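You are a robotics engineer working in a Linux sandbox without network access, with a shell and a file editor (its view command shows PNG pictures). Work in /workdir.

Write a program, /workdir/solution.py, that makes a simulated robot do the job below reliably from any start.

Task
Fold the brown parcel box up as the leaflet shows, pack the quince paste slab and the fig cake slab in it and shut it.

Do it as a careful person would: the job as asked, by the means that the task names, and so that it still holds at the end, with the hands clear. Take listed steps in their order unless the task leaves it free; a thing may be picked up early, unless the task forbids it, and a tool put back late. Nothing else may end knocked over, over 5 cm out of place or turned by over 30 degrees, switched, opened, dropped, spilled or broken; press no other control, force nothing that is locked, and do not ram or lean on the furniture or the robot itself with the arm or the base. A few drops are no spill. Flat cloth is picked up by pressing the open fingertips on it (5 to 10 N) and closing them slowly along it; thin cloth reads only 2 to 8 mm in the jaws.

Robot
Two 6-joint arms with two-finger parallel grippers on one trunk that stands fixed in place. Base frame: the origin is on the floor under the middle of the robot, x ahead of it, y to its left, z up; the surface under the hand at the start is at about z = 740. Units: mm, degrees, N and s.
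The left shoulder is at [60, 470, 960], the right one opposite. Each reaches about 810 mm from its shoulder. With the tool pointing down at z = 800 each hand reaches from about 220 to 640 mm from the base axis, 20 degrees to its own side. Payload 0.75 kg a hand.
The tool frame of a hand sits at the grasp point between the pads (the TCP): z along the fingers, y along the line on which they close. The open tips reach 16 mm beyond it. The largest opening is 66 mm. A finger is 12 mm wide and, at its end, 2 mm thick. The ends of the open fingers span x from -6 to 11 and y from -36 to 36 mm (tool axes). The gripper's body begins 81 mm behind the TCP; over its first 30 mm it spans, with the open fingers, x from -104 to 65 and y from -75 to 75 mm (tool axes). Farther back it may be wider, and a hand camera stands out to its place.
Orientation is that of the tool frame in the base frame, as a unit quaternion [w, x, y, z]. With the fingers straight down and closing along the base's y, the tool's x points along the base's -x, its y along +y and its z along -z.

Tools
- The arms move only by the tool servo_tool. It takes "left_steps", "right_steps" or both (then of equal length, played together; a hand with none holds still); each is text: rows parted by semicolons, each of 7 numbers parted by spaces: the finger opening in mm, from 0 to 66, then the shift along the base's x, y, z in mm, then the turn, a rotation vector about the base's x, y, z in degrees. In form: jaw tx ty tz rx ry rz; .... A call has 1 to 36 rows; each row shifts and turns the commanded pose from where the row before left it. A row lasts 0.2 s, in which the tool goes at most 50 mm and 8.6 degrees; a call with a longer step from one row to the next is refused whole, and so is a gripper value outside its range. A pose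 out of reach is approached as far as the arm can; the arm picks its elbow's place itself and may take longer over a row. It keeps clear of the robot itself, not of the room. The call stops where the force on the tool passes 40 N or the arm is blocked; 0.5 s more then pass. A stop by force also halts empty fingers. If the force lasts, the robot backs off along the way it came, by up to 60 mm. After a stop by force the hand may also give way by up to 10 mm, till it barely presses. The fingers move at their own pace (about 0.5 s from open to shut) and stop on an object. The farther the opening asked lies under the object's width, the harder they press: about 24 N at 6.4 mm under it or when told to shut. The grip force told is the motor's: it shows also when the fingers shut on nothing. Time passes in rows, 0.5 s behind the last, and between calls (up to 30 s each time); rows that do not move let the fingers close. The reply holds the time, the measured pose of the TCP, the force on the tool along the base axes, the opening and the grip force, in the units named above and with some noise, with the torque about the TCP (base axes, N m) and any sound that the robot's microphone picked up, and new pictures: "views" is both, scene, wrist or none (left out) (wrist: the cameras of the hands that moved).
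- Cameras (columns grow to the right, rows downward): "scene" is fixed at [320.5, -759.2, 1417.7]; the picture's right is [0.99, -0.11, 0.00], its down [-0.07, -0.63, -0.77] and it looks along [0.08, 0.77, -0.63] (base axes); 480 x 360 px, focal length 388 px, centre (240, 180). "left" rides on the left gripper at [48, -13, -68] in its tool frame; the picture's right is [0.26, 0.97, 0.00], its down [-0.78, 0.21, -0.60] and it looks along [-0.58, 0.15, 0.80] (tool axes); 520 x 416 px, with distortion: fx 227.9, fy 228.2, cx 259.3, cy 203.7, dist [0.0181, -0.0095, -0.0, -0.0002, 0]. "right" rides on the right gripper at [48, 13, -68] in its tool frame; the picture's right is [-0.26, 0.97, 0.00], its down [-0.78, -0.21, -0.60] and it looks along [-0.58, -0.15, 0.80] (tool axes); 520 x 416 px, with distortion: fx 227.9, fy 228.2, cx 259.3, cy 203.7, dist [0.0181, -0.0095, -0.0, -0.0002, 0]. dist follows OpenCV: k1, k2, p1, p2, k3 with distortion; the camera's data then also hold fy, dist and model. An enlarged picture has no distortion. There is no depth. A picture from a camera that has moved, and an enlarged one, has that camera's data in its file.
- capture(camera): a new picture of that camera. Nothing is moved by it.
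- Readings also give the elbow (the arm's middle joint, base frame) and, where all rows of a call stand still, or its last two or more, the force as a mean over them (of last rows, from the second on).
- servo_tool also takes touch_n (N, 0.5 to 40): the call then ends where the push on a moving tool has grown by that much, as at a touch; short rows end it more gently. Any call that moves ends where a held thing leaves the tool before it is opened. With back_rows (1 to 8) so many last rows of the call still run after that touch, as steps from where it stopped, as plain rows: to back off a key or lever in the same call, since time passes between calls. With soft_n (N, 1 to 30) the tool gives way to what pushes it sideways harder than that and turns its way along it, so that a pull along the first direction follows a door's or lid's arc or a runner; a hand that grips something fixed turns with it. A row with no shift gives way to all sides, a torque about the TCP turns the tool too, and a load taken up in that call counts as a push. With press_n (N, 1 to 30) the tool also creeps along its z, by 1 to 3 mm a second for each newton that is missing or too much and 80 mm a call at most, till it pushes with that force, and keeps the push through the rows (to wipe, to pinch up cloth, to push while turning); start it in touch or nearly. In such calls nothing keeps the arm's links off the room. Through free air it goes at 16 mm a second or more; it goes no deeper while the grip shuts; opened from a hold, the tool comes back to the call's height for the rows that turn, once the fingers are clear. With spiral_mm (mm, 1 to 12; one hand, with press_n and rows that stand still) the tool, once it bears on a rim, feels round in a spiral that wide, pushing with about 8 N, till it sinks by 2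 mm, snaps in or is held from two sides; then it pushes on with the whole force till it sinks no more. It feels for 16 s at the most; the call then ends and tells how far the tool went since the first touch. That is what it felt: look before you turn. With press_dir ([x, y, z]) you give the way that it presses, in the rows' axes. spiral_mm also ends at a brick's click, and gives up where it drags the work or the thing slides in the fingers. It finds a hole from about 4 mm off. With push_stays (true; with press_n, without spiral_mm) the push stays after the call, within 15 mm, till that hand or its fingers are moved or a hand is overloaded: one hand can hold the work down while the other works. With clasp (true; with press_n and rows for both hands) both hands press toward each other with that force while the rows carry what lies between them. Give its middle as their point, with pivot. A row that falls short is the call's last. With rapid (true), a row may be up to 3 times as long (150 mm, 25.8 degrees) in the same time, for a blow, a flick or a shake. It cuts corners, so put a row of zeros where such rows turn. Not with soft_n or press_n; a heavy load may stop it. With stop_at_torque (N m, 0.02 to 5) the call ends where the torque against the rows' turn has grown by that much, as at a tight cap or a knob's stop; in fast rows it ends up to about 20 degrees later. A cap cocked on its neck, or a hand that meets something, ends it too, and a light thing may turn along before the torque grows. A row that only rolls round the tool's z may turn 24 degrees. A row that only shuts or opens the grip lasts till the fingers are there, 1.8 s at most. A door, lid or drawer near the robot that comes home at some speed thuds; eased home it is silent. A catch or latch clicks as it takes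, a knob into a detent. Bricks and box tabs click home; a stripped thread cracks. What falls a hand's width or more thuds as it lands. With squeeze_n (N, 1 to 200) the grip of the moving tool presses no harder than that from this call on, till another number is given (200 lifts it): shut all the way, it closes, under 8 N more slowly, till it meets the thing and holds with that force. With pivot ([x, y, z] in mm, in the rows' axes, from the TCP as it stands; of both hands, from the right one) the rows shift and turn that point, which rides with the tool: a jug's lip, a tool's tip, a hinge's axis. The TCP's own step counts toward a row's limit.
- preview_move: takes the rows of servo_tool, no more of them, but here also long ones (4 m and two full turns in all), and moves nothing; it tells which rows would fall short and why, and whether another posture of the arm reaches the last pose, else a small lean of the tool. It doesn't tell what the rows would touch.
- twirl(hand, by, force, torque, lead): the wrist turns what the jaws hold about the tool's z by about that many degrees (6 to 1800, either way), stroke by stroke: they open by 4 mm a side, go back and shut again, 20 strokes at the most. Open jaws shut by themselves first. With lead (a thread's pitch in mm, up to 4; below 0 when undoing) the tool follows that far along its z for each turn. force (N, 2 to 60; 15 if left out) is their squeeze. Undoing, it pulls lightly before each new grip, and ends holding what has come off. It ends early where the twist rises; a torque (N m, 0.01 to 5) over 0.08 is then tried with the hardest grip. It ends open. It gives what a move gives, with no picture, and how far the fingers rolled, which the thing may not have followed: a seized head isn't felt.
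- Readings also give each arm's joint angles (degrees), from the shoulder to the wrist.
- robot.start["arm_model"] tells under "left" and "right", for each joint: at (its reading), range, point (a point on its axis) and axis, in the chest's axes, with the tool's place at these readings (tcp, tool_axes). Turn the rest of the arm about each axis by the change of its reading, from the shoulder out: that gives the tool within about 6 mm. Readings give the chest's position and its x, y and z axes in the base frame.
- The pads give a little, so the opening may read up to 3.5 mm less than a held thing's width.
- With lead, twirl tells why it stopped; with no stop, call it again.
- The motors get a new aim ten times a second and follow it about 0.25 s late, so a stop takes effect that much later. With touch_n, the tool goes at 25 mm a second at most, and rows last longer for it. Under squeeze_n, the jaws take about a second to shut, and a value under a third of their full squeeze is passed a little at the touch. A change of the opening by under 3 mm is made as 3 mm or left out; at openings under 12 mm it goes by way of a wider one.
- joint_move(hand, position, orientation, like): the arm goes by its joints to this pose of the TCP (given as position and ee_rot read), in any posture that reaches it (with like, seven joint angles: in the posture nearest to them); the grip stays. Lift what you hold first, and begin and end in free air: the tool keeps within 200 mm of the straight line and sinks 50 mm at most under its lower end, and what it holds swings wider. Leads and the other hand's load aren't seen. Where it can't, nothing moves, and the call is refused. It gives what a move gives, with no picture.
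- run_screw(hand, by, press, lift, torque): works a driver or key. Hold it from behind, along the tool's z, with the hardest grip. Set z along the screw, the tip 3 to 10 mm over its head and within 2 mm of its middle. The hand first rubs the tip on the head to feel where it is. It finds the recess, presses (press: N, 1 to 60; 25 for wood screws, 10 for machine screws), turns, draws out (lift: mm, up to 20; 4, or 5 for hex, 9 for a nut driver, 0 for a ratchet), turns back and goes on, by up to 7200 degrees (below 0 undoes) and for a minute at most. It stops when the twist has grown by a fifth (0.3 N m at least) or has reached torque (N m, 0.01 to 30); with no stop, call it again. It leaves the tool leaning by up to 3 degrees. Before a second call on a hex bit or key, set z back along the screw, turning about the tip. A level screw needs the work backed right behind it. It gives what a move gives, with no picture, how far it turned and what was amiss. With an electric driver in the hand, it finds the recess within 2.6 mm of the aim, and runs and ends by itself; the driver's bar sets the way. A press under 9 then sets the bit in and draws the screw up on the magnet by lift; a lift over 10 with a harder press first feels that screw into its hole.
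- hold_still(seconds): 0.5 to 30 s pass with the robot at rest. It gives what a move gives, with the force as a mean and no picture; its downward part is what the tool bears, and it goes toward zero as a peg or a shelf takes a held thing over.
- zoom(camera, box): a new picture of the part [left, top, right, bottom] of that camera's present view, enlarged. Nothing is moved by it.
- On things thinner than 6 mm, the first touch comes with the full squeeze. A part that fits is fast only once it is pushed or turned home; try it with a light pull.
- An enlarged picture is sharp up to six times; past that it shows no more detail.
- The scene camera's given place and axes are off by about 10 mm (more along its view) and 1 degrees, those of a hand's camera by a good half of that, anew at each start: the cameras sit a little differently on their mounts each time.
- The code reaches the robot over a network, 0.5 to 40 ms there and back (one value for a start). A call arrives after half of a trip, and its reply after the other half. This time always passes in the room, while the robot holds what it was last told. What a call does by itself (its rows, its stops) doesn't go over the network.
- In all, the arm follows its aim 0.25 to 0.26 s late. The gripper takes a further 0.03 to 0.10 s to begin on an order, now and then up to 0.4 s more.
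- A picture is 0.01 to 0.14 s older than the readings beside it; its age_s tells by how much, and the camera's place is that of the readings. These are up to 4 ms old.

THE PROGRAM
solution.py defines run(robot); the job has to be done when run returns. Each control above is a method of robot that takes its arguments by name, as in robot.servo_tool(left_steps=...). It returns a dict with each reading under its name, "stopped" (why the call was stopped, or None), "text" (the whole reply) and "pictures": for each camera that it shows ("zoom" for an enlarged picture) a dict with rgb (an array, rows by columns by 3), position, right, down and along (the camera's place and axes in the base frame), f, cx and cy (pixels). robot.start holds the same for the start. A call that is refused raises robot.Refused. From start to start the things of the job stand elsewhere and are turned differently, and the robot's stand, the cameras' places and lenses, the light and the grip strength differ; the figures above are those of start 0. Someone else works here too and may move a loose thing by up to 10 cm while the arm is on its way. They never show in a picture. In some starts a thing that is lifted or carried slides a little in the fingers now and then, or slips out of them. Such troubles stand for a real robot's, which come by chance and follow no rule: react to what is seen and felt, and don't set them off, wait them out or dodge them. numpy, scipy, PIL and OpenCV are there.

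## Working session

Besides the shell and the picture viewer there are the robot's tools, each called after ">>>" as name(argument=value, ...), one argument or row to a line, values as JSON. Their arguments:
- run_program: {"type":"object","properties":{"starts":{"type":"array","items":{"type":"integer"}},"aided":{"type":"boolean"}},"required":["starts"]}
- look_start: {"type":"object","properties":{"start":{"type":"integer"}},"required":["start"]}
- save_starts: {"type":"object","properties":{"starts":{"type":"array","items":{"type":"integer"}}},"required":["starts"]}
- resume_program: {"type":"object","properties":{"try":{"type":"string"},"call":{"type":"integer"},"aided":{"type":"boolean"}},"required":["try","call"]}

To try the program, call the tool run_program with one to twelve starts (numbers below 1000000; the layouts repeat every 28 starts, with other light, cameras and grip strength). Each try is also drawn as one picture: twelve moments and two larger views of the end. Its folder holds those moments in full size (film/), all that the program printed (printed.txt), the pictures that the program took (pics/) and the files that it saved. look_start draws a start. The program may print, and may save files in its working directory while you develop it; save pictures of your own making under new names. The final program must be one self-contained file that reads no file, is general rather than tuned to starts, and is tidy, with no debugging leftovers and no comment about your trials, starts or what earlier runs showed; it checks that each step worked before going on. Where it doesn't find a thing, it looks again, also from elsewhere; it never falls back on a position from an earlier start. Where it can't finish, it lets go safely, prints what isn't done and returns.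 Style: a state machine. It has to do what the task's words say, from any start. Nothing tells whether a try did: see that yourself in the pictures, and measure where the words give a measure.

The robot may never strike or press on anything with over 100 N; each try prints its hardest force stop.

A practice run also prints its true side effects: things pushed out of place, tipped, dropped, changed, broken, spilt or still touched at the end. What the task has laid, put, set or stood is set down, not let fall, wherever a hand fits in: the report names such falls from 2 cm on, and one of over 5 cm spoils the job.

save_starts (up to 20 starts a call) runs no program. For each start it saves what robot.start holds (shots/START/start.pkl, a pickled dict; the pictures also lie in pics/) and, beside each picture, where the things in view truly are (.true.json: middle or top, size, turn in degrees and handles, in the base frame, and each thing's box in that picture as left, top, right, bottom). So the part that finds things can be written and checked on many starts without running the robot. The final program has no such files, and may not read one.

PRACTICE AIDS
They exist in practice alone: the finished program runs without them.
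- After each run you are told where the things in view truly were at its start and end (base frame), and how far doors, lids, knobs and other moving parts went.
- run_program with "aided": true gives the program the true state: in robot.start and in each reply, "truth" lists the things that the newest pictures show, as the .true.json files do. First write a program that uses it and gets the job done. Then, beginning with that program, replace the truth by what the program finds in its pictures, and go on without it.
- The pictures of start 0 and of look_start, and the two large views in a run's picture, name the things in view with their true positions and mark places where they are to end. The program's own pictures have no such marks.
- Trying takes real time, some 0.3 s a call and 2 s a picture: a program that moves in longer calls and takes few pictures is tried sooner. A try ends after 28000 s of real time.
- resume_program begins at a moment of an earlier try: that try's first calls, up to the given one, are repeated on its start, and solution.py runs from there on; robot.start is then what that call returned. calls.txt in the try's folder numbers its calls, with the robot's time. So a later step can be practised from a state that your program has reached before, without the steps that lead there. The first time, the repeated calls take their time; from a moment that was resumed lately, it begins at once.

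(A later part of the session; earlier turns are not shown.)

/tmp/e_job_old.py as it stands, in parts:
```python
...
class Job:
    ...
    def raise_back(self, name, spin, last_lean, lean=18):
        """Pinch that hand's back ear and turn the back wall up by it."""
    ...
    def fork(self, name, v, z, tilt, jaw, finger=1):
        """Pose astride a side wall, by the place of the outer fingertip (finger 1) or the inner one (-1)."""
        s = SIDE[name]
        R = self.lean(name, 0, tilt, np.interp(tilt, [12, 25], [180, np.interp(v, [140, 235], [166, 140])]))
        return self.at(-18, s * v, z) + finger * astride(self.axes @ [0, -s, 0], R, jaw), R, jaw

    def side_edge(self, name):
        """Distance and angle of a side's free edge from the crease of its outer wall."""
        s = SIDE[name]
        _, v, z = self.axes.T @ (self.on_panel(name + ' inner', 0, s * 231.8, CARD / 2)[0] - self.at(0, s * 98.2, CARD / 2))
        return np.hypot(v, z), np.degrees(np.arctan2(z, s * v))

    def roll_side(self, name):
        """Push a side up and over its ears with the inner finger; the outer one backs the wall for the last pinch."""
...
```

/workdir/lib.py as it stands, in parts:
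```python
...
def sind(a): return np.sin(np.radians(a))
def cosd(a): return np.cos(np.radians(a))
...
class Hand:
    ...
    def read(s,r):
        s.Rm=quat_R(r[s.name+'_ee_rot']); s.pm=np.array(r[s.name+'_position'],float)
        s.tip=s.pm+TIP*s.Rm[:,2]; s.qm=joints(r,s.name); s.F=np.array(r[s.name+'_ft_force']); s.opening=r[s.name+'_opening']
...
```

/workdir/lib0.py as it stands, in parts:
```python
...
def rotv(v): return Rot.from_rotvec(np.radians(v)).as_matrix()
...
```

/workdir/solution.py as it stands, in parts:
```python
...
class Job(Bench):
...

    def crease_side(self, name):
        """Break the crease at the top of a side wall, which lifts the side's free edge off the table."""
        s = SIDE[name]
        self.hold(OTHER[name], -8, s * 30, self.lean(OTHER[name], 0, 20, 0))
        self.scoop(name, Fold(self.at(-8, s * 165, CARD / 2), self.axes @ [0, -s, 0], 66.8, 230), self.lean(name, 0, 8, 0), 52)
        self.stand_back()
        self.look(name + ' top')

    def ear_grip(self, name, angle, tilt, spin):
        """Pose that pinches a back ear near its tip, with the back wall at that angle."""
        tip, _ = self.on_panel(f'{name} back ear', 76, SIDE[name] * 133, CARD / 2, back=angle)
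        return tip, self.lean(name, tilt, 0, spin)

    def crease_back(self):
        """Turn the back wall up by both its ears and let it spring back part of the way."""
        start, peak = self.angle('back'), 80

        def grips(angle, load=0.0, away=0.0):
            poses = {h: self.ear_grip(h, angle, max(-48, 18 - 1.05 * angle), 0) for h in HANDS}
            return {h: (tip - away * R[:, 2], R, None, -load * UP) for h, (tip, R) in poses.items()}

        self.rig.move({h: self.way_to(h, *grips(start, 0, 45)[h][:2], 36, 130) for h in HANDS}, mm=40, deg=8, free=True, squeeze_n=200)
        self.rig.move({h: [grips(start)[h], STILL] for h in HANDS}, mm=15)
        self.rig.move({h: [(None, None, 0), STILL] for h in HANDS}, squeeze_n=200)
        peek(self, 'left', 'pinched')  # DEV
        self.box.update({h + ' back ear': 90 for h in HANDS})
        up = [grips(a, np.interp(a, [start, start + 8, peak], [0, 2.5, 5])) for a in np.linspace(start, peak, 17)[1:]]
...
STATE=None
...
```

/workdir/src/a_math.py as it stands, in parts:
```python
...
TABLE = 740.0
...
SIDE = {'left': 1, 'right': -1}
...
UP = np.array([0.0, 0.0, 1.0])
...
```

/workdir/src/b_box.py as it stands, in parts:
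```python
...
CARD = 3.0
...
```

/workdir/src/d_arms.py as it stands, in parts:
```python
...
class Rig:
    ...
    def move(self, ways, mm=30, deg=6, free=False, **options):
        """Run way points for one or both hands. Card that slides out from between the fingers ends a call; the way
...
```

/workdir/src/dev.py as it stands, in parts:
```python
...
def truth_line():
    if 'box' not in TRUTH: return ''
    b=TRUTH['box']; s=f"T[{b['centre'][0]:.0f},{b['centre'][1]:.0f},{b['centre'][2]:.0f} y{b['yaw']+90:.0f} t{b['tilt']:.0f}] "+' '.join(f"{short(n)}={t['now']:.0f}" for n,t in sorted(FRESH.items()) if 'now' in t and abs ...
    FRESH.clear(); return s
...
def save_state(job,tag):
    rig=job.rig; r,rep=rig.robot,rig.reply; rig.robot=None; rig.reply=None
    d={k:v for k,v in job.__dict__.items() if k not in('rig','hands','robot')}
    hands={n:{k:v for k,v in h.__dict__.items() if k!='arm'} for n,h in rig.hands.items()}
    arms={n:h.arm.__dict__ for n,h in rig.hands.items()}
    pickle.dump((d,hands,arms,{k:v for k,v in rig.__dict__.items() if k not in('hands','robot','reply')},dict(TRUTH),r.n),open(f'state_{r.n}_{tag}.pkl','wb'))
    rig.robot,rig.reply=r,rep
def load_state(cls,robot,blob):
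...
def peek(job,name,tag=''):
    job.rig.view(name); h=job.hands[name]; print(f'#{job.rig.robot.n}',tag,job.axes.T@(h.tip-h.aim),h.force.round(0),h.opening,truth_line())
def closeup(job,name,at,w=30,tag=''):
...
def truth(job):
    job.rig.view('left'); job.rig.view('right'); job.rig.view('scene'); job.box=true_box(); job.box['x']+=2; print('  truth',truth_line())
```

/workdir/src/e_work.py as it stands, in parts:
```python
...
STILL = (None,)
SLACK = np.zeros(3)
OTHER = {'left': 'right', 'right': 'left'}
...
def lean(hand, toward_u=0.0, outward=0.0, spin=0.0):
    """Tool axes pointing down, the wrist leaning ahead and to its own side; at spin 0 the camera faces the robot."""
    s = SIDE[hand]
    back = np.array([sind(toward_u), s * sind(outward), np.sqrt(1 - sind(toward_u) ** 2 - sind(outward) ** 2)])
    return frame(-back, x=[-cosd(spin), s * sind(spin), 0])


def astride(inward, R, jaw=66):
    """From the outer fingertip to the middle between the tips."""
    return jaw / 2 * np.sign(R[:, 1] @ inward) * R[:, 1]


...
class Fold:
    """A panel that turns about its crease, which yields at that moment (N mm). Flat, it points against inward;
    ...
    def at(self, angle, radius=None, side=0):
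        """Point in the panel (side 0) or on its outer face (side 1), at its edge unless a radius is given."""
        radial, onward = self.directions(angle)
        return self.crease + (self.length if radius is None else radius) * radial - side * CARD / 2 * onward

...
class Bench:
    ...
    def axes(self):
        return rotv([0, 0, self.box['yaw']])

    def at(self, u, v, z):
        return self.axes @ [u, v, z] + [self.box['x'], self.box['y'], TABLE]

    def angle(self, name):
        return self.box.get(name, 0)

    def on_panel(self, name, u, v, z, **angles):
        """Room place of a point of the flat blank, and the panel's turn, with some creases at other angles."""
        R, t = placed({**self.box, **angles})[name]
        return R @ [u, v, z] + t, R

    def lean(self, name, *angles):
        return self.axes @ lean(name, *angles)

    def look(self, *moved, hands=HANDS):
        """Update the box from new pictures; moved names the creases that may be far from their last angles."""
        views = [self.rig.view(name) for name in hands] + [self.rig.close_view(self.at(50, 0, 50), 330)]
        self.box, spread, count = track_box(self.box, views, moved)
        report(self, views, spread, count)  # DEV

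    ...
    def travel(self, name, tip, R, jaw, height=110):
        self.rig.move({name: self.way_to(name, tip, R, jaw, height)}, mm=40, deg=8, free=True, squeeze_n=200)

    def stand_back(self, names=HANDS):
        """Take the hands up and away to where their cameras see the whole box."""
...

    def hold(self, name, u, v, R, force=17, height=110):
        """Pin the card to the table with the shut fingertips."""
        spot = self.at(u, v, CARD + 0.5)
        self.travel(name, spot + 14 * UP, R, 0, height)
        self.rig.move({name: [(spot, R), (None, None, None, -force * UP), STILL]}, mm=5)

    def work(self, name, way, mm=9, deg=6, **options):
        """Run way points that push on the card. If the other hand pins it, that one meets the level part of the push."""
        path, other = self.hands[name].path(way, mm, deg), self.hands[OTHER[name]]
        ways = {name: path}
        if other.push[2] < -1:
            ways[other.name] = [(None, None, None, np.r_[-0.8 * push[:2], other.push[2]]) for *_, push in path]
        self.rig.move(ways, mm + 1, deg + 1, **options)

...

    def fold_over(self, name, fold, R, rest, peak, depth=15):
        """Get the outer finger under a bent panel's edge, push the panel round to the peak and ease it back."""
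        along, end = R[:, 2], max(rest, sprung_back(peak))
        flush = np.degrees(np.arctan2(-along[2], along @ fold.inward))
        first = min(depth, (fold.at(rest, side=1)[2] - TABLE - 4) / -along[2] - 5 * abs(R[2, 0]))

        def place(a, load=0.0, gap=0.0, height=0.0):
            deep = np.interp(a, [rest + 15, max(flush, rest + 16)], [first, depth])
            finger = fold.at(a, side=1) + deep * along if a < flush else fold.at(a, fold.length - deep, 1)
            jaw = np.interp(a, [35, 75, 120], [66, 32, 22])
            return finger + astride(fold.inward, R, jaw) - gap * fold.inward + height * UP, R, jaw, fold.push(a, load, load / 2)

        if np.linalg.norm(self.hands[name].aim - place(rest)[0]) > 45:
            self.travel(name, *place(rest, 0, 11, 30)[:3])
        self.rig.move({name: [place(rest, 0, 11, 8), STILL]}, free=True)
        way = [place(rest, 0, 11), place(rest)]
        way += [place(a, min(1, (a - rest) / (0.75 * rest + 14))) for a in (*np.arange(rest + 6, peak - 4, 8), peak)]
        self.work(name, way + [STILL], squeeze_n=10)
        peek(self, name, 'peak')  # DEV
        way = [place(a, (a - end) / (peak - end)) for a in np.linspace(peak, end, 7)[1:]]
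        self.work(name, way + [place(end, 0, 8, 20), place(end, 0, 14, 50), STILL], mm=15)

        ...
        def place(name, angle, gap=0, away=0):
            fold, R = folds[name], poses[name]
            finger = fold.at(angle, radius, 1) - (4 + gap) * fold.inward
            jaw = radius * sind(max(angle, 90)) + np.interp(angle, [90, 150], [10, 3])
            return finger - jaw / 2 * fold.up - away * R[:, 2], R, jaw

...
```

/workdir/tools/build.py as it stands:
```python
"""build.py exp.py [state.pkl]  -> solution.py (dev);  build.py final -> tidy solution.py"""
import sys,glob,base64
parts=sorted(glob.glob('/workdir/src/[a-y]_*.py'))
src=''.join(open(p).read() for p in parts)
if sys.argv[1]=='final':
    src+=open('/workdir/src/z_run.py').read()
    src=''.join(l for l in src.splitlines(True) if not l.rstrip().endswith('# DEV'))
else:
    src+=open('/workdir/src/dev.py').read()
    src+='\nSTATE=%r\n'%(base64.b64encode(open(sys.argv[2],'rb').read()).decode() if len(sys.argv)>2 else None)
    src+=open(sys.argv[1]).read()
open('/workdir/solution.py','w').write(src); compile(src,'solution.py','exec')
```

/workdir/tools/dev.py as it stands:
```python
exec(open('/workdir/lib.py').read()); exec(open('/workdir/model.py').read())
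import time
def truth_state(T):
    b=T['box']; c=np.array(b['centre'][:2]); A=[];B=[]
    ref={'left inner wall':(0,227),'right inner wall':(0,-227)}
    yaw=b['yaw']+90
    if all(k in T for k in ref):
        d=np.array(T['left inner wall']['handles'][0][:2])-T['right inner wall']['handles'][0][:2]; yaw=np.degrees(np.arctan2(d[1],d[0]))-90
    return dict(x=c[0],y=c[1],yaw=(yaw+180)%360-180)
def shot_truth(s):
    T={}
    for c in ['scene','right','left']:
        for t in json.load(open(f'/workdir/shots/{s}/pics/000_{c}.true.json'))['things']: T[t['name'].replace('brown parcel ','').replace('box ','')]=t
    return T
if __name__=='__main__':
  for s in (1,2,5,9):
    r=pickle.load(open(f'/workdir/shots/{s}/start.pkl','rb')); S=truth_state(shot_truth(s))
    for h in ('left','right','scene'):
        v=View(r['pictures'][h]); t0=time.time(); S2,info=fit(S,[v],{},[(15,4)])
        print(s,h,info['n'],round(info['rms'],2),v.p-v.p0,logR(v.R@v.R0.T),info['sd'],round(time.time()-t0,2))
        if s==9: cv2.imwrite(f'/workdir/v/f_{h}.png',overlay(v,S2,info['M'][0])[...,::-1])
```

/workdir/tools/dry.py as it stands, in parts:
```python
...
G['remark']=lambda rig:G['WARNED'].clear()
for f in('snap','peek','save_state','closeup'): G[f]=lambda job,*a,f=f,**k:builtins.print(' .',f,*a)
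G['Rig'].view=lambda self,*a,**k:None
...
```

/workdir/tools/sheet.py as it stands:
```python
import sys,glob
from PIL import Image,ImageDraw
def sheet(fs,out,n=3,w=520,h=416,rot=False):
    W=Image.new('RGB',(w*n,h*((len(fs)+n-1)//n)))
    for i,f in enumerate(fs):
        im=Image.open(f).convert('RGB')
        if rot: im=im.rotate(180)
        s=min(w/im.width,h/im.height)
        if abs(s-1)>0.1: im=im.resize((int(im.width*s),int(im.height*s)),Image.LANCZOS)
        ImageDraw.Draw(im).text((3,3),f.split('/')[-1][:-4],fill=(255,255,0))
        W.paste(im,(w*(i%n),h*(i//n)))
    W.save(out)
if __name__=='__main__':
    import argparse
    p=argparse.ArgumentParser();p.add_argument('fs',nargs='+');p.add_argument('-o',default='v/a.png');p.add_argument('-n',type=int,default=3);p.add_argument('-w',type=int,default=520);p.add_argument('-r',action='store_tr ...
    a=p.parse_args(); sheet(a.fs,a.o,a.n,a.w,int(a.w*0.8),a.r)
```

View /workdir/v/a.png

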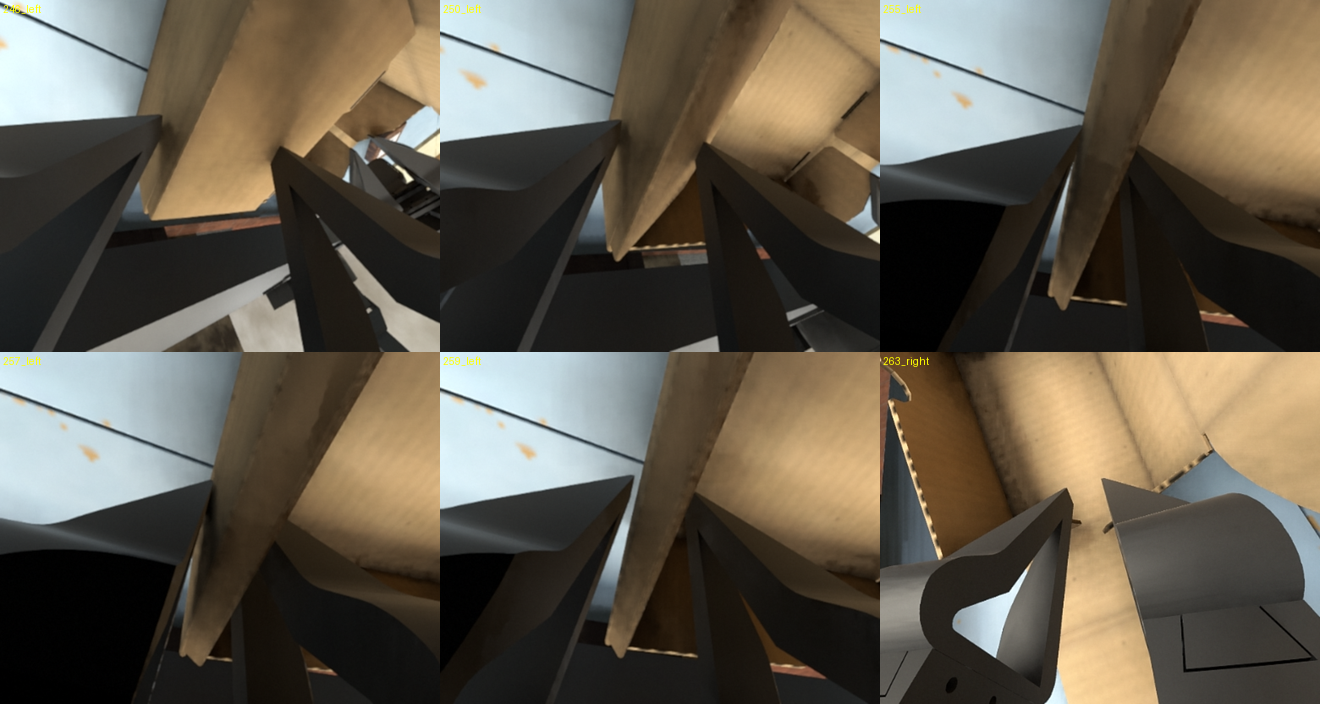

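```bash
cd /workdir
python3 - <<'EOF'
s=open('src/e_work.py').read()
s=s.replace("def fold_over(self, name, fold, R, rest, peak, depth=15):","def fold_over(self, name, fold, R, rest, peak, depth=15, once_under=None):")
s=s.replace('''        way = [place(rest, 0, 11), place(rest)]
        way += [place(a, min''','''        self.work(name, [place(rest, 0, 11), place(rest)])
        if once_under:
            once_under()
        way = [place(a, min''')
open('src/e_work.py','w').write(s)
s=open('src/f_job.py').read()
i,j=s.index("    def crease_side"),s.index("    def back_grip")
s=s[:i]+'''    def crease_side(self, name):
        """The other hand tips the box up by its front wall, so that a finger gets under the flat side, and holds it
        down while the finger pushes the side nearly upright."""
        s, other = SIDE[name], OTHER[name]
        spot, _ = self.on_panel('front', -96, s * 22, CARD / 2)
        R, heel = self.lean(other, self.angle('front') - 90, 10, -90), self.at(56.5, 0, 0)

        def grip(tipped):
            Q = rotv(self.axes[:, 1] * tipped)
            return heel + Q @ (spot - heel), Q @ R

        def hold_down():
            peek(self, name, 'under')  # DEV
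            self.rig.move({other: [grip(0), (None, None, None, 8 * R[:, 2]), STILL]}, mm=8)
            peek(self, name, 'lowered')  # DEV

        self.travel(other, spot - 45 * R[:, 2], R, 30, 130)
        self.rig.move({other: [grip(0), STILL]}, mm=15)
        self.rig.move({other: [(None, None, 0), STILL, grip(13), STILL]}, mm=8)
        fold = Fold(self.at(-30, s * 98.2, CARD / 2), self.axes @ [0, -s, 0], 136.4, 230)
        self.fold_over(name, fold, self.lean(name, 0, 33, 0), 8, 90, once_under=hold_down)
        self.let_go(other)
        self.stand_back()
        self.look(name + ' outer')

'''+s[j:]
i,j=s.index("    def roll_side"),s.index("    def lock_side")
s=s[:i]+'''    def roll_side(self, name):
        """Push a side up and over its ears with the inner finger; the outer one keeps the outer wall upright."""
        rig, (length, start) = self.rig, self.side_edge(name)

        def under_edge(a, gap=0, height=0):
            depth, jaw = np.interp(a, [start, 85], [14, 20]), np.interp(a, [start, 85], [24, 66])
            return self.fork(name, 100.7 + length * cosd(a) + gap, 1.5 + length * sind(a) - depth + height, 28, jaw, -1)

        def between(outer, inner):
            v, z = np.subtract(inner, outer)
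            return self.fork(name, *outer, np.degrees(np.arctan2(z, -v)), min(66, np.hypot(v, z)))

        self.travel(name, *under_edge(start, 20, 10), 150)
        rig.move({name: [under_edge(start, 15)] + [under_edge(a) for a in np.linspace(start, 90, 8)] + [STILL]}, mm=15)
        peek(self, name, 'upright')  # DEV
        over = (((132, 78), (74, 109)), ((114, 61), (56, 92)), ((99, 54), (51, 80)))
        rig.move({name: [between(*tips) for tips in over] + [STILL]}, mm=8)
        peek(self, name, 'broken')  # DEV
        down = (((99.5, 38), (50, 57)), ((99.7, 29), (58, 40)), ((99.7, 26), (69, 30)), ((99.7, 23), (79, 25)))
        rig.move({name: [between(*tips) for tips in down[:2]] + [STILL]}, mm=5, deg=3)  # DEV
        peek(self, name, 'half'); down = down[2:]  # DEV
        rig.move({name: [between(*tips) for tips in down] + [STILL]}, mm=5, deg=3)
        peek(self, name, 'down')  # DEV
        rig.move({name: [(*self.fork(name, 99.7, 22, 0, 10)[:2], 0), STILL, STILL]}, squeeze_n=200)
        peek(self, name, 'pinch')  # DEV

'''+s[j:]
open('src/f_job.py','w').write(s)
s=open('src/e_work.py').read()
s=s.replace('''    def hold(self''','''    def let_go(self, name, jaw=30):
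        hand = self.hands[name]
        self.rig.move({name: [(hand.tip, None, None, SLACK), (None, None, jaw), STILL, STILL, (hand.tip - 60 * hand.axes[:, 2],)]}, mm=20)

    def hold(self''')
open('src/e_work.py','w').write(s)
s=open('src/dev.py').read()
s=s.replace("h.force.round(0),h.opening,truth_line())","h.force.round(0),job.hands[OTHER[name]].force.round(0),h.opening,truth_line())")
open('src/dev.py','w').write(s)
EOF
cat > exp.py <<'EOF'
def run(robot):
    job=load_state(Job,robot,STATE); rig=job.rig; R,L=job.hands['right'],job.hands['left']
    job.stand_back(); truth(job)
    job.crease_side('left'); truth(job); save_state(job,'lside')
    if job.box['left outer']<20: return
    job.raise_back('left'); 
    for i in range(3):
        truth(job); e=87-job.box['back']
        if abs(e)<3: break
        rig.move({'left':[(L.aim-UP*e*0.3,),STILL,STILL]},mm=2)
    job.brace('right'); job.let_go('left'); truth(job); save_state(job,'braced')
    job.roll_side('left'); save_state(job,'pinch')
    rig.move({'left': [job.fork('left', 106, 20, 0, 24), STILL, STILL]}); peek(job,'left','open')
EOF
python3 tools/build.py exp.py runs/075_start0/state_*_held.pkl
```

```text
(no output)
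```

>>> resume_program(
  try="075_start0",
  call=150,
  aided=true,
)

```text
start 0: the program ran to its end; ended at 300 s after 24 calls; force stops 0; side effects: none; picture: runs/080_start0/film.png
truly, at the start (base frame, mm): brown parcel box middle [331.0, 38.0, 741.0], turned -89.0 degrees; quince paste slab middle [463.0, 295.0, 750.0], turned -106.0 degrees; brown parcel box inside top [335.0, 38.0, 743.0], turned -89.0 degrees; fig cake slab middle [377.0, -335.0, 750.0], turned -114.0 degrees; brown parcel box left back ear middle [416.0, 160.0, 741.0], turned to 0.0 degrees (shut 90.0, open 0.0); brown parcel box right wall top middle [334.0, -129.0, 741.0], turned to 0.0 degrees (shut 90.0, open 0.0); brown parcel box right inner wall middle [335.0, -164.0, 741.0], turned to 0.0 degrees (shut 90.0, open 0.0); brown parcel box left wall top middle [327.0, 205.0, 741.0], turned to 0.0 degrees (shut 90.0, open 0.0); brown parcel box left inner wall middle [326.0, 240.0, 741.0], turned to 0.0 degrees (shut 90.0, open 0.0); brown parcel box right outer wall middle [334.0, -93.0, 741.0], turned to -0.0 degrees (shut 90.0, open 0.0); brown parcel box left outer wall middle [328.0, 169.0, 741.0], turned to -0.0 degrees (shut 90.0, open 0.0); brown parcel box right front ear middle [246.0, -84.0, 741.0], turned to -0.0 degrees (shut 90.0, open 0.0); brown parcel box left lid wing middle [505.0, 153.0, 741.0], turned to 0.0 degrees (shut 90.0, open 0.0); brown parcel box right back ear middle [421.0, -80.0, 741.0], turned to 0.0 degrees (shut 90.0, open 0.0); brown parcel box left front ear middle [241.0, 156.0, 741.0], turned to -0.0 degrees (shut 90.0, open 0.0); brown parcel box back wall middle [420.0, 40.0, 741.0], turned to -0.0 degrees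 (shut 90.0, open 0.0)
truly, at the end (base frame, mm): brown parcel box middle [351.0, -29.0, 741.0], turned -86.0 degrees; quince paste slab middle [463.0, 295.0, 750.0], turned -106.0 degrees; brown parcel box inside top [355.0, -28.0, 743.0], turned -86.0 degrees; fig cake slab middle [377.0, -335.0, 750.0], turned -114.0 degrees; brown parcel box left front ear middle [292.0, 62.0, 781.0], turned to 89.6 degrees (shut 90.0, open 0.0); brown parcel box left back ear middle [412.0, 72.0, 780.0], turned to 88.5 degrees (shut 90.0, open 0.0); brown parcel box left inner wall middle [336.0, 173.0, 742.0], turned to -0.1 degrees (shut 90.0, open 0.0); brown parcel box left wall top middle [339.0, 138.0, 742.0], turned to 0.1 degrees (shut 90.0, open 0.0); brown parcel box left outer wall middle [342.0, 102.0, 742.0], turned to 0.1 degrees (shut 90.0, open 0.0); brown parcel box left lid wing middle [499.0, 94.0, 808.0], turned to 0.0 degrees (shut 90.0, open 0.0); brown parcel box right front ear middle [307.0, -129.0, 781.0], turned to 86.6 degrees (shut 90.0, open 0.0); brown parcel box right back ear middle [427.0, -119.0, 780.0], turned to 89.1 degrees (shut 90.0, open 0.0); brown parcel box right inner wall middle [367.0, -230.0, 742.0], turned to -0.0 degrees (shut 90.0, open 0.0); brown parcel box right wall top middle [364.0, -195.0, 742.0], turned to 0.1 degrees (shut 90.0, open 0.0); brown parcel box front wall middle [278.0, -34.0, 769.0], turned to 57.7 degrees (shut 90.0, open 0.0); brown parcel box right outer wall middle [361.0, -159.0, 742.0], turned to 0.1 degrees (shut 90.0, open 0.0)
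truly, parts that move: brown parcel box left back ear turns from 90 (shut) to 0 (open) degrees: 0 at the start, 0 to 88.5 on the way, 88.5 at the end; brown parcel box right wall top turns from 90 (shut) to 0 (open) degrees: 0 at the start, 0 to 0.1 on the way, 0.1 at the end; brown parcel box right inner wall turns from 90 (shut) to 0 (open) degrees: 0 at the start, 0 to 0 on the way, -0 at the end; brown parcel box left wall top turns from 90 (shut) to 0 (open) degrees: 0 at the start, 0 to 0.1 on the way, 0.1 at the end; brown parcel box left inner wall turns from 90 (shut) to 0 (open) degrees: 0 at the start, -0.1 to 0 on the way, -0.1 at the end; brown parcel box right outer wall turns from 90 (shut) to 0 (open) degrees: -0 at the start, -0 to 0.1 on the way, 0.1 at the end; brown parcel box left outer wall turns from 90 (shut) to 0 (open) degrees: -0 at the start, -0 to 0.1 on the way, 0.1 at the end; brown parcel box right front ear turns from 90 (shut) to 0 (open) degrees: -0 at the start, -0 to 86.6 on the way, 86.6 at the end
  truth T[346,-28,742 y4 t0] lbe=88 lfe=90 rbe=89 rfe=87
REACH right [259.9 -19.9 819.4] 5.3 [ 73.  26. 102. -28.  37. 178.]
NOTE  ['right hand out of reach, approached as far as the arm can=row 16 (row 16: joint 6 at its end (1 is at the shoulder); short by 10.0 mm and 1.0 degrees)']
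REACH right [271.5 -14.4 790.4] 4.9 [ 72.  31. 100. -29.  34. 178.]
NOTE  ['right hand out of reach, approached as far as the arm can=row 2 (row 2: joint 6 at its end (1 is at the shoulder); short by 7.0 mm and 1.0 degrees)']
REACH right [275.7 -11.  778.3] 10.2 [ 72.  33. 100. -30.  32. 178.]
#161 under [-0.3 -0.6  0.5] [-3.  4.  2.] [-3. -6. -1.] 65.9 T[346,-28,742 y4 t0] back=34 front=69 lbe=88 lfe=90 rbe=89 rfe=87
REACH right [275.7 -11.  778.3] 10.2 [ 72.  33. 100. -30.  32. 178.]
#163 lowered [-0.5 -1.2  0.7] [-3.  4.  2.] [0. 2. 6.] 65.9 T[346,-28,741 y4 t0] back=34 front=68 lbe=88 lfe=90 rbe=89 rfe=87
REACH right [275.7 -11.  778.3] 10.2 [ 72.  33. 100. -30.  32. 178.]
#165 peak [-1.5 -1.8 -3.8] [-3.  5. -1.] [-1. -1.  4.] 27.9 T[347,-28,741 y4 t0] back=34 front=62 lbe=88 lfe=90 rbe=89 rfe=87
REACH right [275.7 -11.  778.3] 10.2 [ 72.  33. 100. -30.  32. 178.]
REACH right [271.  -16.1 784.1] 11.6 [ 72.  32. 101. -31.  32. 178.]
  look#171 609 x=353.4/351.0 y=-29.8/-29.0 yaw=4.0/4.0 front=58.3/57.7 back=34.1/34.0 lfe=89.6/89.6~2 lbe=88.8/88.5 rfe=86.6/86.6~2 rbe=89.1/89.1~2 lo=1.0/0.1 
  truth T[351,-29,741 y4 t0] front=58 lbe=88 lfe=90 rbe=89 rfe=87
```

```bash
cd /workdir && tail -24 runs/080_start0/calls.txt | tr '\n' ';'; ls runs/080_start0/pics | grep png | tail -12 | tr '\n' ' '; python3 tools/sheet.py $(ls runs/080_start0/pics/*left.png | tail -5 | head -3) -n 3 -w 440
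```

```text
151 266.3 s servo_tool;152 266.4 s capture;153 266.4 s capture;154 266.5 s capture;155 270.3 s servo_tool;156 271.4 s servo_tool;157 273.6 s servo_tool;158 275.9 s servo_tool;159 276.9 s servo_tool;160 278.0 s servo_tool;161 278.1 s capture;162 280.4 s servo_tool;163 280.4 s capture;164 286.5 s servo_tool;165 286.6 s capture;166 290.5 s servo_tool;167 293.3 s servo_tool;168 298.1 s servo_tool;169 298.1 s capture;170 298.2 s capture;171 298.3 s zoom;172 299.4 s capture;173 299.4 s capture;174 299.5 s capture;185_left.png 186_right.png 187_scene.png 194_left.png 196_left.png 199_left.png 203_left.png 204_right.png 205_zoom.png 206_left.png 207_right.png 208_scene.png 
```

View /workdir/v/a.png

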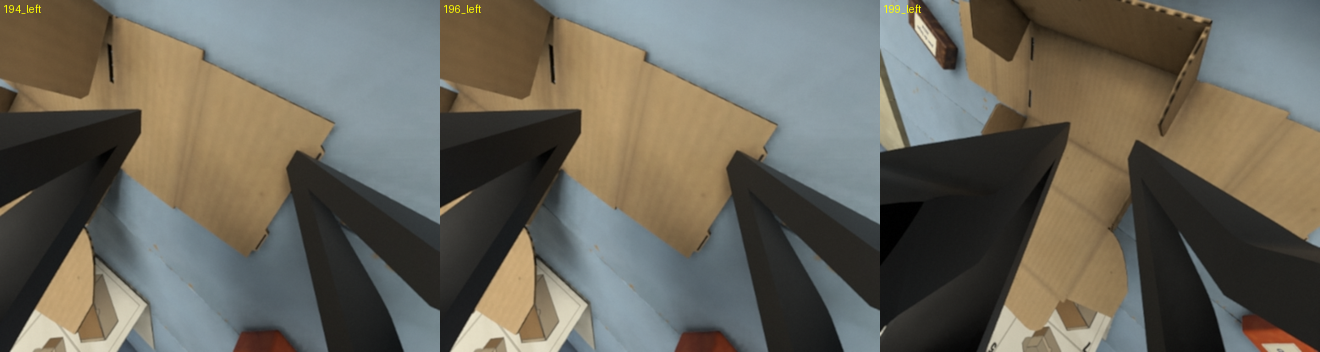

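```bash
cd /workdir && python3 - <<'EOF'
s=open('src/f_job.py').read()
s=s.replace("""        spot, _ = self.on_panel('front', -96, s * 22, CARD / 2)
        R, heel = self.lean(other, self.angle('front') - 90, 10, -90), self.at(56.5, 0, 0)""","""        spot, R, heel = self.at(-59, s * 20, 40), self.lean(other, -3, 10, -90), self.at(56.5, 0, 0)""")
s=s.replace("self.travel(other, spot - 45 * R[:, 2], R, 30, 130)","self.travel(other, spot - 45 * R[:, 2], R, 66, 130)")
s=s.replace("[(None, None, 0), STILL, grip(13), STILL]","[(None, None, 0), STILL, STILL, grip(13), STILL]")
open('src/f_job.py','w').write(s)
s=open('tools/dry.py').read()
s=s.replace("for f in('snap','peek','save_state','closeup')","for f in('snap','peek','save_state','closeup','truth')")
open('tools/dry.py','w').write(s)
EOF
python3 tools/build.py exp.py runs/075_start0/state_*_held.pkl; python3 tools/dry.py | grep -v '^ \.'
```

```text
407 rows
```

>>> resume_program(
  try="075_start0",
  call=150,
  aided=true,
)

```text
start 0: the program ran to its end; ended at 346 s after 64 calls; force stops 0; side effects: sweet box left inner is still touched; sweet box right front ear is still touched; sweet box right back ear is still touched; picture: runs/081_start0/film.png
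truly, at the start (base frame, mm): brown parcel box middle [331.0, 38.0, 741.0], turned -89.0 degrees; quince paste slab middle [463.0, 295.0, 750.0], turned -106.0 degrees; brown parcel box inside top [335.0, 38.0, 743.0], turned -89.0 degrees; fig cake slab middle [377.0, -335.0, 750.0], turned -114.0 degrees; brown parcel box left back ear middle [416.0, 160.0, 741.0], turned to 0.0 degrees (shut 90.0, open 0.0); brown parcel box right wall top middle [334.0, -129.0, 741.0], turned to 0.0 degrees (shut 90.0, open 0.0); brown parcel box right inner wall middle [335.0, -164.0, 741.0], turned to 0.0 degrees (shut 90.0, open 0.0); brown parcel box left wall top middle [327.0, 205.0, 741.0], turned to 0.0 degrees (shut 90.0, open 0.0); brown parcel box left inner wall middle [326.0, 240.0, 741.0], turned to 0.0 degrees (shut 90.0, open 0.0); brown parcel box right outer wall middle [334.0, -93.0, 741.0], turned to -0.0 degrees (shut 90.0, open 0.0); brown parcel box left outer wall middle [328.0, 169.0, 741.0], turned to -0.0 degrees (shut 90.0, open 0.0); brown parcel box right front ear middle [246.0, -84.0, 741.0], turned to -0.0 degrees (shut 90.0, open 0.0); brown parcel box left lid wing middle [505.0, 153.0, 741.0], turned to 0.0 degrees (shut 90.0, open 0.0); brown parcel box right back ear middle [421.0, -80.0, 741.0], turned to 0.0 degrees (shut 90.0, open 0.0); brown parcel box left front ear middle [241.0, 156.0, 741.0], turned to -0.0 degrees (shut 90.0, open 0.0); brown parcel box back wall middle [420.0, 40.0, 741.0], turned to -0.0 degrees (shut 90.0, open 0.0)
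truly, at the end (base frame, mm): brown parcel box middle [327.0, -32.0, 741.0], turned -86.0 degrees; quince paste slab middle [463.0, 295.0, 750.0], turned -106.0 degrees; brown parcel box inside top [331.0, -31.0, 743.0], turned -86.0 degrees; fig cake slab middle [377.0, -335.0, 750.0], turned -114.0 degrees; brown parcel box left front ear middle [289.0, 61.0, 774.0], turned to 89.4 degrees (shut 90.0, open 0.0); brown parcel box left inner wall middle [322.0, 51.0, 776.0], turned to 67.4 degrees (shut 90.0, open 0.0); brown parcel box left outer wall middle [321.0, 67.0, 774.0], turned to 89.1 degrees (shut 90.0, open 0.0); brown parcel box left wall top middle [322.0, 64.0, 806.0], turned to 95.0 degrees (shut 90.0, open 0.0); brown parcel box right back ear middle [367.0, -122.0, 775.0], turned to 94.5 degrees (shut 90.0, open 0.0); brown parcel box right front ear middle [300.0, -128.0, 774.0], turned to 91.0 degrees (shut 90.0, open 0.0); brown parcel box left back ear middle [356.0, 65.0, 775.0], turned to 89.4 degrees (shut 90.0, open 0.0); brown parcel box right outer wall middle [335.0, -162.0, 742.0], turned to 0.1 degrees (shut 90.0, open 0.0); brown parcel box right lid wing middle [401.0, -138.0, 861.0], turned to 0.0 degrees (shut 90.0, open 0.0); brown parcel box right wall top middle [338.0, -198.0, 742.0], turned to 0.1 degrees (shut 90.0, open 0.0); brown parcel box front wall middle [269.0, -35.0, 774.0], turned to 86.9 degrees (shut 90.0, open 0.0); brown parcel box back wall middle [387.0, -28.0, 774.0], turned to 85.2 degrees (shut 90.0, open 0.0)
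truly, parts that move: brown parcel box left back ear turns from 90 (shut) to 0 (open) degrees: 0 at the start, 0 to 90.7 on the way, 89.4 at the end; brown parcel box right wall top turns from 90 (shut) to 0 (open) degrees: 0 at the start, 0 to 0.1 on the way, 0.1 at the end; brown parcel box right inner wall turns from 90 (shut) to 0 (open) degrees: 0 at the start, 0 to 0 on the way, -0 at the end; brown parcel box left wall top turns from 90 (shut) to 0 (open) degrees: 0 at the start, 0 to 96.6 on the way, 95 at the end; brown parcel box left inner wall turns from 90 (shut) to 0 (open) degrees: 0 at the start, -0.1 to 67.4 on the way, 67.4 at the end; brown parcel box right outer wall turns from 90 (shut) to 0 (open) degrees: -0 at the start, -0 to 0.1 on the way, 0.1 at the end; brown parcel box left outer wall turns from 90 (shut) to 0 (open) degrees: -0 at the start, -0 to 90.4 on the way, 89.1 at the end; brown parcel box right front ear turns from 90 (shut) to 0 (open) degrees: -0 at the start, -0 to 92.5 on the way, 91 at the end
  truth T[346,-28,742 y4 t0] lbe=88 lfe=90 rbe=89 rfe=87
#161 under [ 0.6  0.9 -0.7] [-4.  6.  2.] [-4. -8.  2.] 65.9 T[349,-25,755 y4 t14] back=34 front=86 lbe=88 lfe=90 rbe=89 rfe=87
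#163 lowered [-0.2 -0.5 -0.4] [-3.  4.  2.] [3. 3. 5.] 65.9 T[345,-28,741 y4 t0] back=34 front=86 lbe=88 lfe=90 li=2 lo=5 lt=3 rbe=89 rfe=87
#165 peak [ 0.2 -2.5 -4. ] [-3.  6.  1.] [2. 0. 6.] 28.6 T[345,-28,741 y4 t0] back=34 front=85 lbe=88 lfe=90 li=7 lo=85 lt=7 rbe=89 rfe=87
  look#171 106 x=360.2/332.0 y=-25.8/-32.0 yaw=3.1/7.0 front=72.7/67.9 back=31.8/33.4 lo=41.8/39.2 lfe=89.6/89.5~2 lbe=88.5/88.5~2 rfe=86.6/86.6~2 rbe=89.1/89.0~2 
  truth T[332,-32,773 y7 t33] front=68 lbe=88 lfe=90 lo=39 rbe=89 rfe=87
#178 pinched [-1.3  0.5 -3.5] [ 9. -8.  0.] [6. 6. 0.] 2.0 T[332,-32,773 y7 t33] back=34 front=68 lbe=89 lfe=90 lo=39 rbe=89 rfe=87
#180 raised [-2.5  0.   4.5] [-3. -2. 16.] [6. 6. 0.] 2.1 T[320,-32,742 y7 t0] back=52 front=68 lbe=90 lfe=90 lo=39 rbe=89 rfe=87
  truth T[320,-32,742 y7 t0] back=52 front=68 lbe=90 lfe=90 lo=39 rbe=89 rfe=87
  truth T[325,-28,741 y4 t0] back=79 front=68 lbe=91 lfe=90 lo=39 rbe=89 rfe=87
  truth T[326,-28,741 y4 t0] back=81 front=68 lbe=91 lfe=90 lo=39 rbe=89 rfe=87
#195 landed [ 2.2  0.8 -0.6] [ 2.  1. 10.] [-3. -4. 10.] 17.4 T[326,-28,741 y4 t0] back=84 front=69 lbe=91 lfe=90 lo=39 rbe=89 rfe=87
#197 braced [-1.3 -0.2 -1. ] [-4. -1. 23.] [-3. -2. 10.] 15.4 T[326,-28,741 y4 t0] back=85 front=86 lbe=90 lfe=90 lo=39 rbe=90 rfe=86
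  truth T[326,-27,741 y4 t0] front=86 lbe=90 lfe=90 lo=29 rbe=89 rfe=85
#204 upright [ 0.9  0.2 -1. ] [-3.  6.  1.] [-2. -1. 24.] 63.6 T[328,-33,741 y3 t0] back=85 front=87 lfe=90 li=4 lo=84 lt=5 rbe=96 rfe=92
#206 broken [ 0.5  1.1 -2.5] [-3.  7.  4.] [-4. -0. 23.] 54.5 T[328,-33,741 y3 t0] front=87 lbe=90 lfe=90 li=12 lo=90 lt=67 rbe=96 rfe=92
#208 half [ 2.6 -0.8  0.5] [-1.  4.  4.] [-3. -0. 22.] 43.0 T[328,-33,741 y3 t0] back=85 front=87 lbe=90 lfe=90 li=39 lo=90 lt=97 rbe=96 rfe=92
#210 down [ 1.1 -6.8  4.4] [-2.  0.  7.] [-1. -1. 22.] 21.7 T[328,-33,741 y3 t0] back=85 front=87 lbe=89 lfe=90 li=66 lo=89 lt=96 rbe=96 rfe=92
#212 pinch [  1.4 -11.8   7.2] [ 0. -4.  5.] [-2.  0. 24.] 20.3 T[328,-33,741 y3 t0] back=85 front=87 lbe=89 lfe=89 li=67 lo=89 lt=96 rbe=96 rfe=92
#214 open [ 0.7 -8.7  6.1] [-0. -3.  7.] [-2. -2. 22.] 25.6 T[327,-32,741 y4 t0] back=85 front=87 lbe=89 lfe=89 li=67 lo=89 lt=95 rbe=94 rfe=91
```

```bash
cd /workdir && python3 - <<'EOF'
s=open('src/f_job.py').read()
i,j=s.index("        down = (((99.5, 38)"),s.index("    def lock_side")
s=s[:i]+'''        down = (((99.5, 38), (50, 57)), ((99.7, 29), (58, 40)), ((99.7, 23), (68, 30)), ((99.7, 17), (72, 19)), ((99.7, 9), (71, 9)))
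        rig.move({name: [between(*tips) for tips in down] + [STILL]}, mm=5, deg=3, free=True)
        peek(self, name, 'down'); print(self.axes.T @ (self.hands[name].tip - self.at(0,0,0)))  # DEV
        low = self.hands[name].tip[2] - TABLE
        rig.move({name: [(*self.fork(name, 99.7, low, tilt, gap)[:2], 0) for tilt, gap in ((1, 19), (3, 10))] + [STILL] * 2}, squeeze_n=200)
        peek(self, name, 'pinch')  # DEV

'''+s[j:]
open('src/f_job.py','w').write(s)
EOF
cat > exp.py <<'EOF'
def run(robot):
    job=load_state(Job,robot,STATE); rig=job.rig; R,L=job.hands['right'],job.hands['left']
    job.roll_side('left'); save_state(job,'pinch')
    rig.move({'left': [(None,None,26), STILL, STILL]}); peek(job,'left','open')
EOF
python3 tools/build.py exp.py runs/081_start0/state_*_braced.pkl; ls runs/081_start0/*.pkl; python3 tools/dry.py | grep -v '^ \.'
```

```text
runs/081_start0/state_174_lside.pkl
runs/081_start0/state_201_braced.pkl
runs/081_start0/state_212_pinch.pklTraceback (most recent call last):
  File "/workdir/tools/dry.py", line 47, in <module>
    d=Dry(); G['run'](d); print(d.rows,'rows')
             ~~~~~~~~^^^
  File "<string>", line 1067, in run
  File "<string>", line 960, in roll_side
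  File "/workdir/tools/dry.py", line 45, in <lambda>
    G['print']=lambda *a,**k:builtins.print(*a) if a and a[0] in('REACH','SINGULAR','==') else None
                                                         ^^^^^^^^^^^^^^^^^^^^^^^^^^^^^^^^
ValueError: The truth value of an array with more than one element is ambiguous. Use a.any() or a.all()
```

>>> resume_program(
  try="081_start0",
  call=201,
  aided=true,
)

```text
start 0: the program ran to its end; ended at 346 s after 11 calls; force stops 0; side effects: sweet box left inner is still touched; sweet box right front ear is still touched; sweet box right back ear is still touched; picture: runs/082_start0/film.png
truly, at the start (base frame, mm): brown parcel box middle [331.0, 38.0, 741.0], turned -89.0 degrees; quince paste slab middle [463.0, 295.0, 750.0], turned -106.0 degrees; brown parcel box inside top [335.0, 38.0, 743.0], turned -89.0 degrees; fig cake slab middle [377.0, -335.0, 750.0], turned -114.0 degrees; brown parcel box left back ear middle [416.0, 160.0, 741.0], turned to 0.0 degrees (shut 90.0, open 0.0); brown parcel box right wall top middle [334.0, -129.0, 741.0], turned to 0.0 degrees (shut 90.0, open 0.0); brown parcel box right inner wall middle [335.0, -164.0, 741.0], turned to 0.0 degrees (shut 90.0, open 0.0); brown parcel box left wall top middle [327.0, 205.0, 741.0], turned to 0.0 degrees (shut 90.0, open 0.0); brown parcel box left inner wall middle [326.0, 240.0, 741.0], turned to 0.0 degrees (shut 90.0, open 0.0); brown parcel box right outer wall middle [334.0, -93.0, 741.0], turned to -0.0 degrees (shut 90.0, open 0.0); brown parcel box left outer wall middle [328.0, 169.0, 741.0], turned to -0.0 degrees (shut 90.0, open 0.0); brown parcel box right front ear middle [246.0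, -84.0, 741.0], turned to -0.0 degrees (shut 90.0, open 0.0); brown parcel box left lid wing middle [505.0, 153.0, 741.0], turned to 0.0 degrees (shut 90.0, open 0.0); brown parcel box right back ear middle [421.0, -80.0, 741.0], turned to 0.0 degrees (shut 90.0, open 0.0); brown parcel box left front ear middle [241.0, 156.0, 741.0], turned to -0.0 degrees (shut 90.0, open 0.0); brown parcel box back wall middle [420.0, 40.0, 741.0], turned to -0.0 degrees (shut 90.0, open 0.0)
truly, at the end (base frame, mm): brown parcel box middle [327.0, -29.0, 741.0], turned -86.0 degrees; quince paste slab middle [463.0, 295.0, 750.0], turned -106.0 degrees; brown parcel box inside top [331.0, -29.0, 743.0], turned -86.0 degrees; fig cake slab middle [377.0, -335.0, 750.0], turned -114.0 degrees; brown parcel box left front ear middle [288.0, 64.0, 774.0], turned to 89.5 degrees (shut 90.0, open 0.0); brown parcel box left outer wall middle [321.0, 69.0, 774.0], turned to 89.9 degrees (shut 90.0, open 0.0); brown parcel box left inner wall middle [321.0, 62.0, 777.0], turned to 109.4 degrees (shut 90.0, open 0.0); brown parcel box right back ear middle [367.0, -121.0, 775.0], turned to 92.2 degrees (shut 90.0, open 0.0); brown parcel box right front ear middle [300.0, -127.0, 774.0], turned to 88.5 degrees (shut 90.0, open 0.0); brown parcel box left wall top middle [321.0, 66.0, 808.0], turned to 69.3 degrees (shut 90.0, open 0.0); brown parcel box left back ear middle [355.0, 68.0, 775.0], turned to 89.5 degrees (shut 90.0, open 0.0); brown parcel box right outer wall middle [335.0, -160.0, 742.0], turned to 0.0 degrees (shut 90.0, open 0.0); brown parcel box right lid wing middle [400.0, -136.0, 861.0], turned to 0.0 degrees (shut 90.0, open 0.0); brown parcel box right wall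 top middle [337.0, -196.0, 742.0], turned to 0.1 degrees (shut 90.0, open 0.0); brown parcel box front wall middle [269.0, -33.0, 774.0], turned to 87.0 degrees (shut 90.0, open 0.0); brown parcel box back wall middle [386.0, -26.0, 774.0], turned to 85.3 degrees (shut 90.0, open 0.0)
truly, parts that move: brown parcel box left back ear turns from 90 (shut) to 0 (open) degrees: 0 at the start, 0 to 90.7 on the way, 89.5 at the end; brown parcel box right wall top turns from 90 (shut) to 0 (open) degrees: 0 at the start, 0 to 0.1 on the way, 0.1 at the end; brown parcel box right inner wall turns from 90 (shut) to 0 (open) degrees: 0 at the start, 0 to 0 on the way, -0 at the end; brown parcel box left wall top turns from 90 (shut) to 0 (open) degrees: 0 at the start, 0 to 95.2 on the way, 69.3 at the end; brown parcel box left inner wall turns from 90 (shut) to 0 (open) degrees: 0 at the start, -0.1 to 110.9 on the way, 109.4 at the end; brown parcel box right outer wall turns from 90 (shut) to 0 (open) degrees: -0 at the start, -0 to 0.1 on the way, 0 at the end; brown parcel box left outer wall turns from 90 (shut) to 0 (open) degrees: -0 at the start, -0 to 90.4 on the way, 89.9 at the end; brown parcel box right front ear turns from 90 (shut) to 0 (open) degrees: -0 at the start, -0 to 92.6 on the way, 88.5 at the end
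#204 upright [ 0.3 -0.2 -0.9] [-4.  5.  1.] [-3. -0. 24.] 63.6 T[328,-33,741 y3 t0] back=85 front=87 lbe=90 lfe=90 li=4 lo=84 lt=5 rbe=96
#206 broken [ 0.7  0.3 -2. ] [-3.  6.  4.] [-3. -2. 23.] 54.5 T[328,-33,741 y3 t0] back=85 front=87 lbe=90 lfe=90 li=12 lo=90 lt=67 rbe=96 rfe=93
#208 down [0. 0. 0.] [-3.  2.  6.] [-2. -2. 24.] 28.1 T[328,-33,741 y3 t0] back=85 front=87 lbe=89 lfe=89 li=67 lo=89 lt=95 rbe=96 rfe=92
[-18.2  80.3  12.6]
#210 pinch [-0.8 -2.7  0.1] [  6. -18.  -3.] [-3.  1. 24.] 8.5 T[327,-29,741 y4 t0] back=85 front=87 lbe=90 lfe=90 li=111 lo=90 lt=69 rbe=92
#212 open [ 0.1  4.2 -3.3] [ 4. -7. -1.] [-3. -1. 24.] 26.0 T[327,-29,741 y4 t0] back=85 front=87 lbe=90 lfe=90 li=109 lo=90 lt=69 rbe=92
```

```bash
cd /workdir && python3 - <<'EOF'
s=open('src/f_job.py').read()
i=s.index("        low = self.hands[name].tip[2] - TABLE")
s=s[:i]+'''        hand = self.hands[name]
        wall = hand.tip - astride(self.axes @ [0, -SIDE[name], 0], hand.axes, hand.opening - 9)
        rig.move({name: [(wall, self.lean(name, 0, 3, 180), 0), STILL, STILL]}, mm=5, squeeze_n=200)
        peek(self, name, 'pinch')  # DEV

    def lock_side(self, name):
        """From the pinch on a rolled side, go up and press on its top till the tabs click into the floor."""
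        hand, inward = self.hands[name], self.axes @ [0, -SIDE[name], 0]
        top = np.r_[hand.tip[:2], TABLE + 70.5] + 4.5 * inward
        self.rig.move({name: [(hand.tip, self.lean(name, 0, 0, 180), 36), STILL, STILL, (top + 16 * UP,)]}, mm=20)
        peek(self, name, 'out')  # DEV
        self.rig.move({name: [(None, self.lean(name, 0, 0, 135), 0), STILL, (top + 6 * UP,), STILL]}, free=True)
        self.rig.move({name: [(top,), (None, None, None, -20 * UP), STILL]}, mm=3)
        peek(self, name, 'pressed')  # DEV
        self.rig.move({name: [(hand.tip, None, None, SLACK), (top + 50 * UP,)]})
'''
s=s.replace("; print(self.axes.T @ (self.hands[name].tip - self.at(0,0,0)))","")
i,j=s.index("    def crease_side"),s.index("    def back_grip")
s=s[:i]+'''    def front_grip(self, name, tipped=0):
        """Pose that pinches the front wall upright, with the box tipped back by that angle."""
        heel, Q = self.at(56.5, 0, 0), rotv(self.axes[:, 1] * tipped)
        return heel + Q @ (self.at(-59, -SIDE[name] * 20, 40) - heel), Q @ self.lean(name, -3, 10, -90)

    def hold_front(self, name):
        spot, R = self.front_grip(name)
        self.travel(name, spot - 45 * R[:, 2], R, 66, 130)
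        self.rig.move({name: [(spot, R), STILL]}, mm=15)
        self.rig.move({name: [(None, None, 0), STILL, STILL, (None, None, None, -9 * UP)]})

    def crease_side(self, name):
        """The other hand tips the box up by its front wall, so that a finger gets under the flat side, and holds it
        down while the finger pushes the side nearly upright."""
        s, other = SIDE[name], OTHER[name]

        def hold_down():
            self.rig.move({other: [self.front_grip(other), (None, None, None, -9 * UP), STILL]}, mm=8)
            peek(self, name, 'lowered')  # DEV

        self.rig.move({other: [(None, None, None, SLACK), self.front_grip(other, 13), STILL]}, mm=8)
        fold = Fold(self.at(-30, s * 98.2, CARD / 2), self.axes @ [0, -s, 0], 136.4, 230)
        self.fold_over(name, fold, self.lean(name, 0, 33, 0), 8, 92, once_under=hold_down)
        self.stand_back([name])
        self.look(name + ' outer', hands=[name])

'''+s[j:]
open('src/f_job.py','w').write(s)
s=open('tools/dry.py').read()
s=s.replace("if a and a[0] in(","if a and isinstance(a[0],str) and a[0] in(")
open('tools/dry.py','w').write(s)
EOF
cat > exp.py <<'EOF'
def run(robot):
    job=load_state(Job,robot,STATE); rig=job.rig; R,L=job.hands['right'],job.hands['left']
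    job.lock_side('left'); job.stand_back(); truth(job); save_state(job,'llock')
    if job.box.get('left top',90)<80 and 'Dry' not in str(type(robot)): return
    job.hold_front('left'); job.crease_side('right'); truth(job); save_state(job,'rside')
    job.roll_side('right'); job.lock_side('right'); job.let_go('left'); job.stand_back(); truth(job); save_state(job,'rlock')
EOF
python3 tools/build.py exp.py runs/082_start0/state_*_pinch.pkl; ls runs/082_start0/*.pkl; python3 tools/dry.py | grep -v '^ \.'
```

```text
runs/082_start0/state_210_pinch.pkl
412 rows
```

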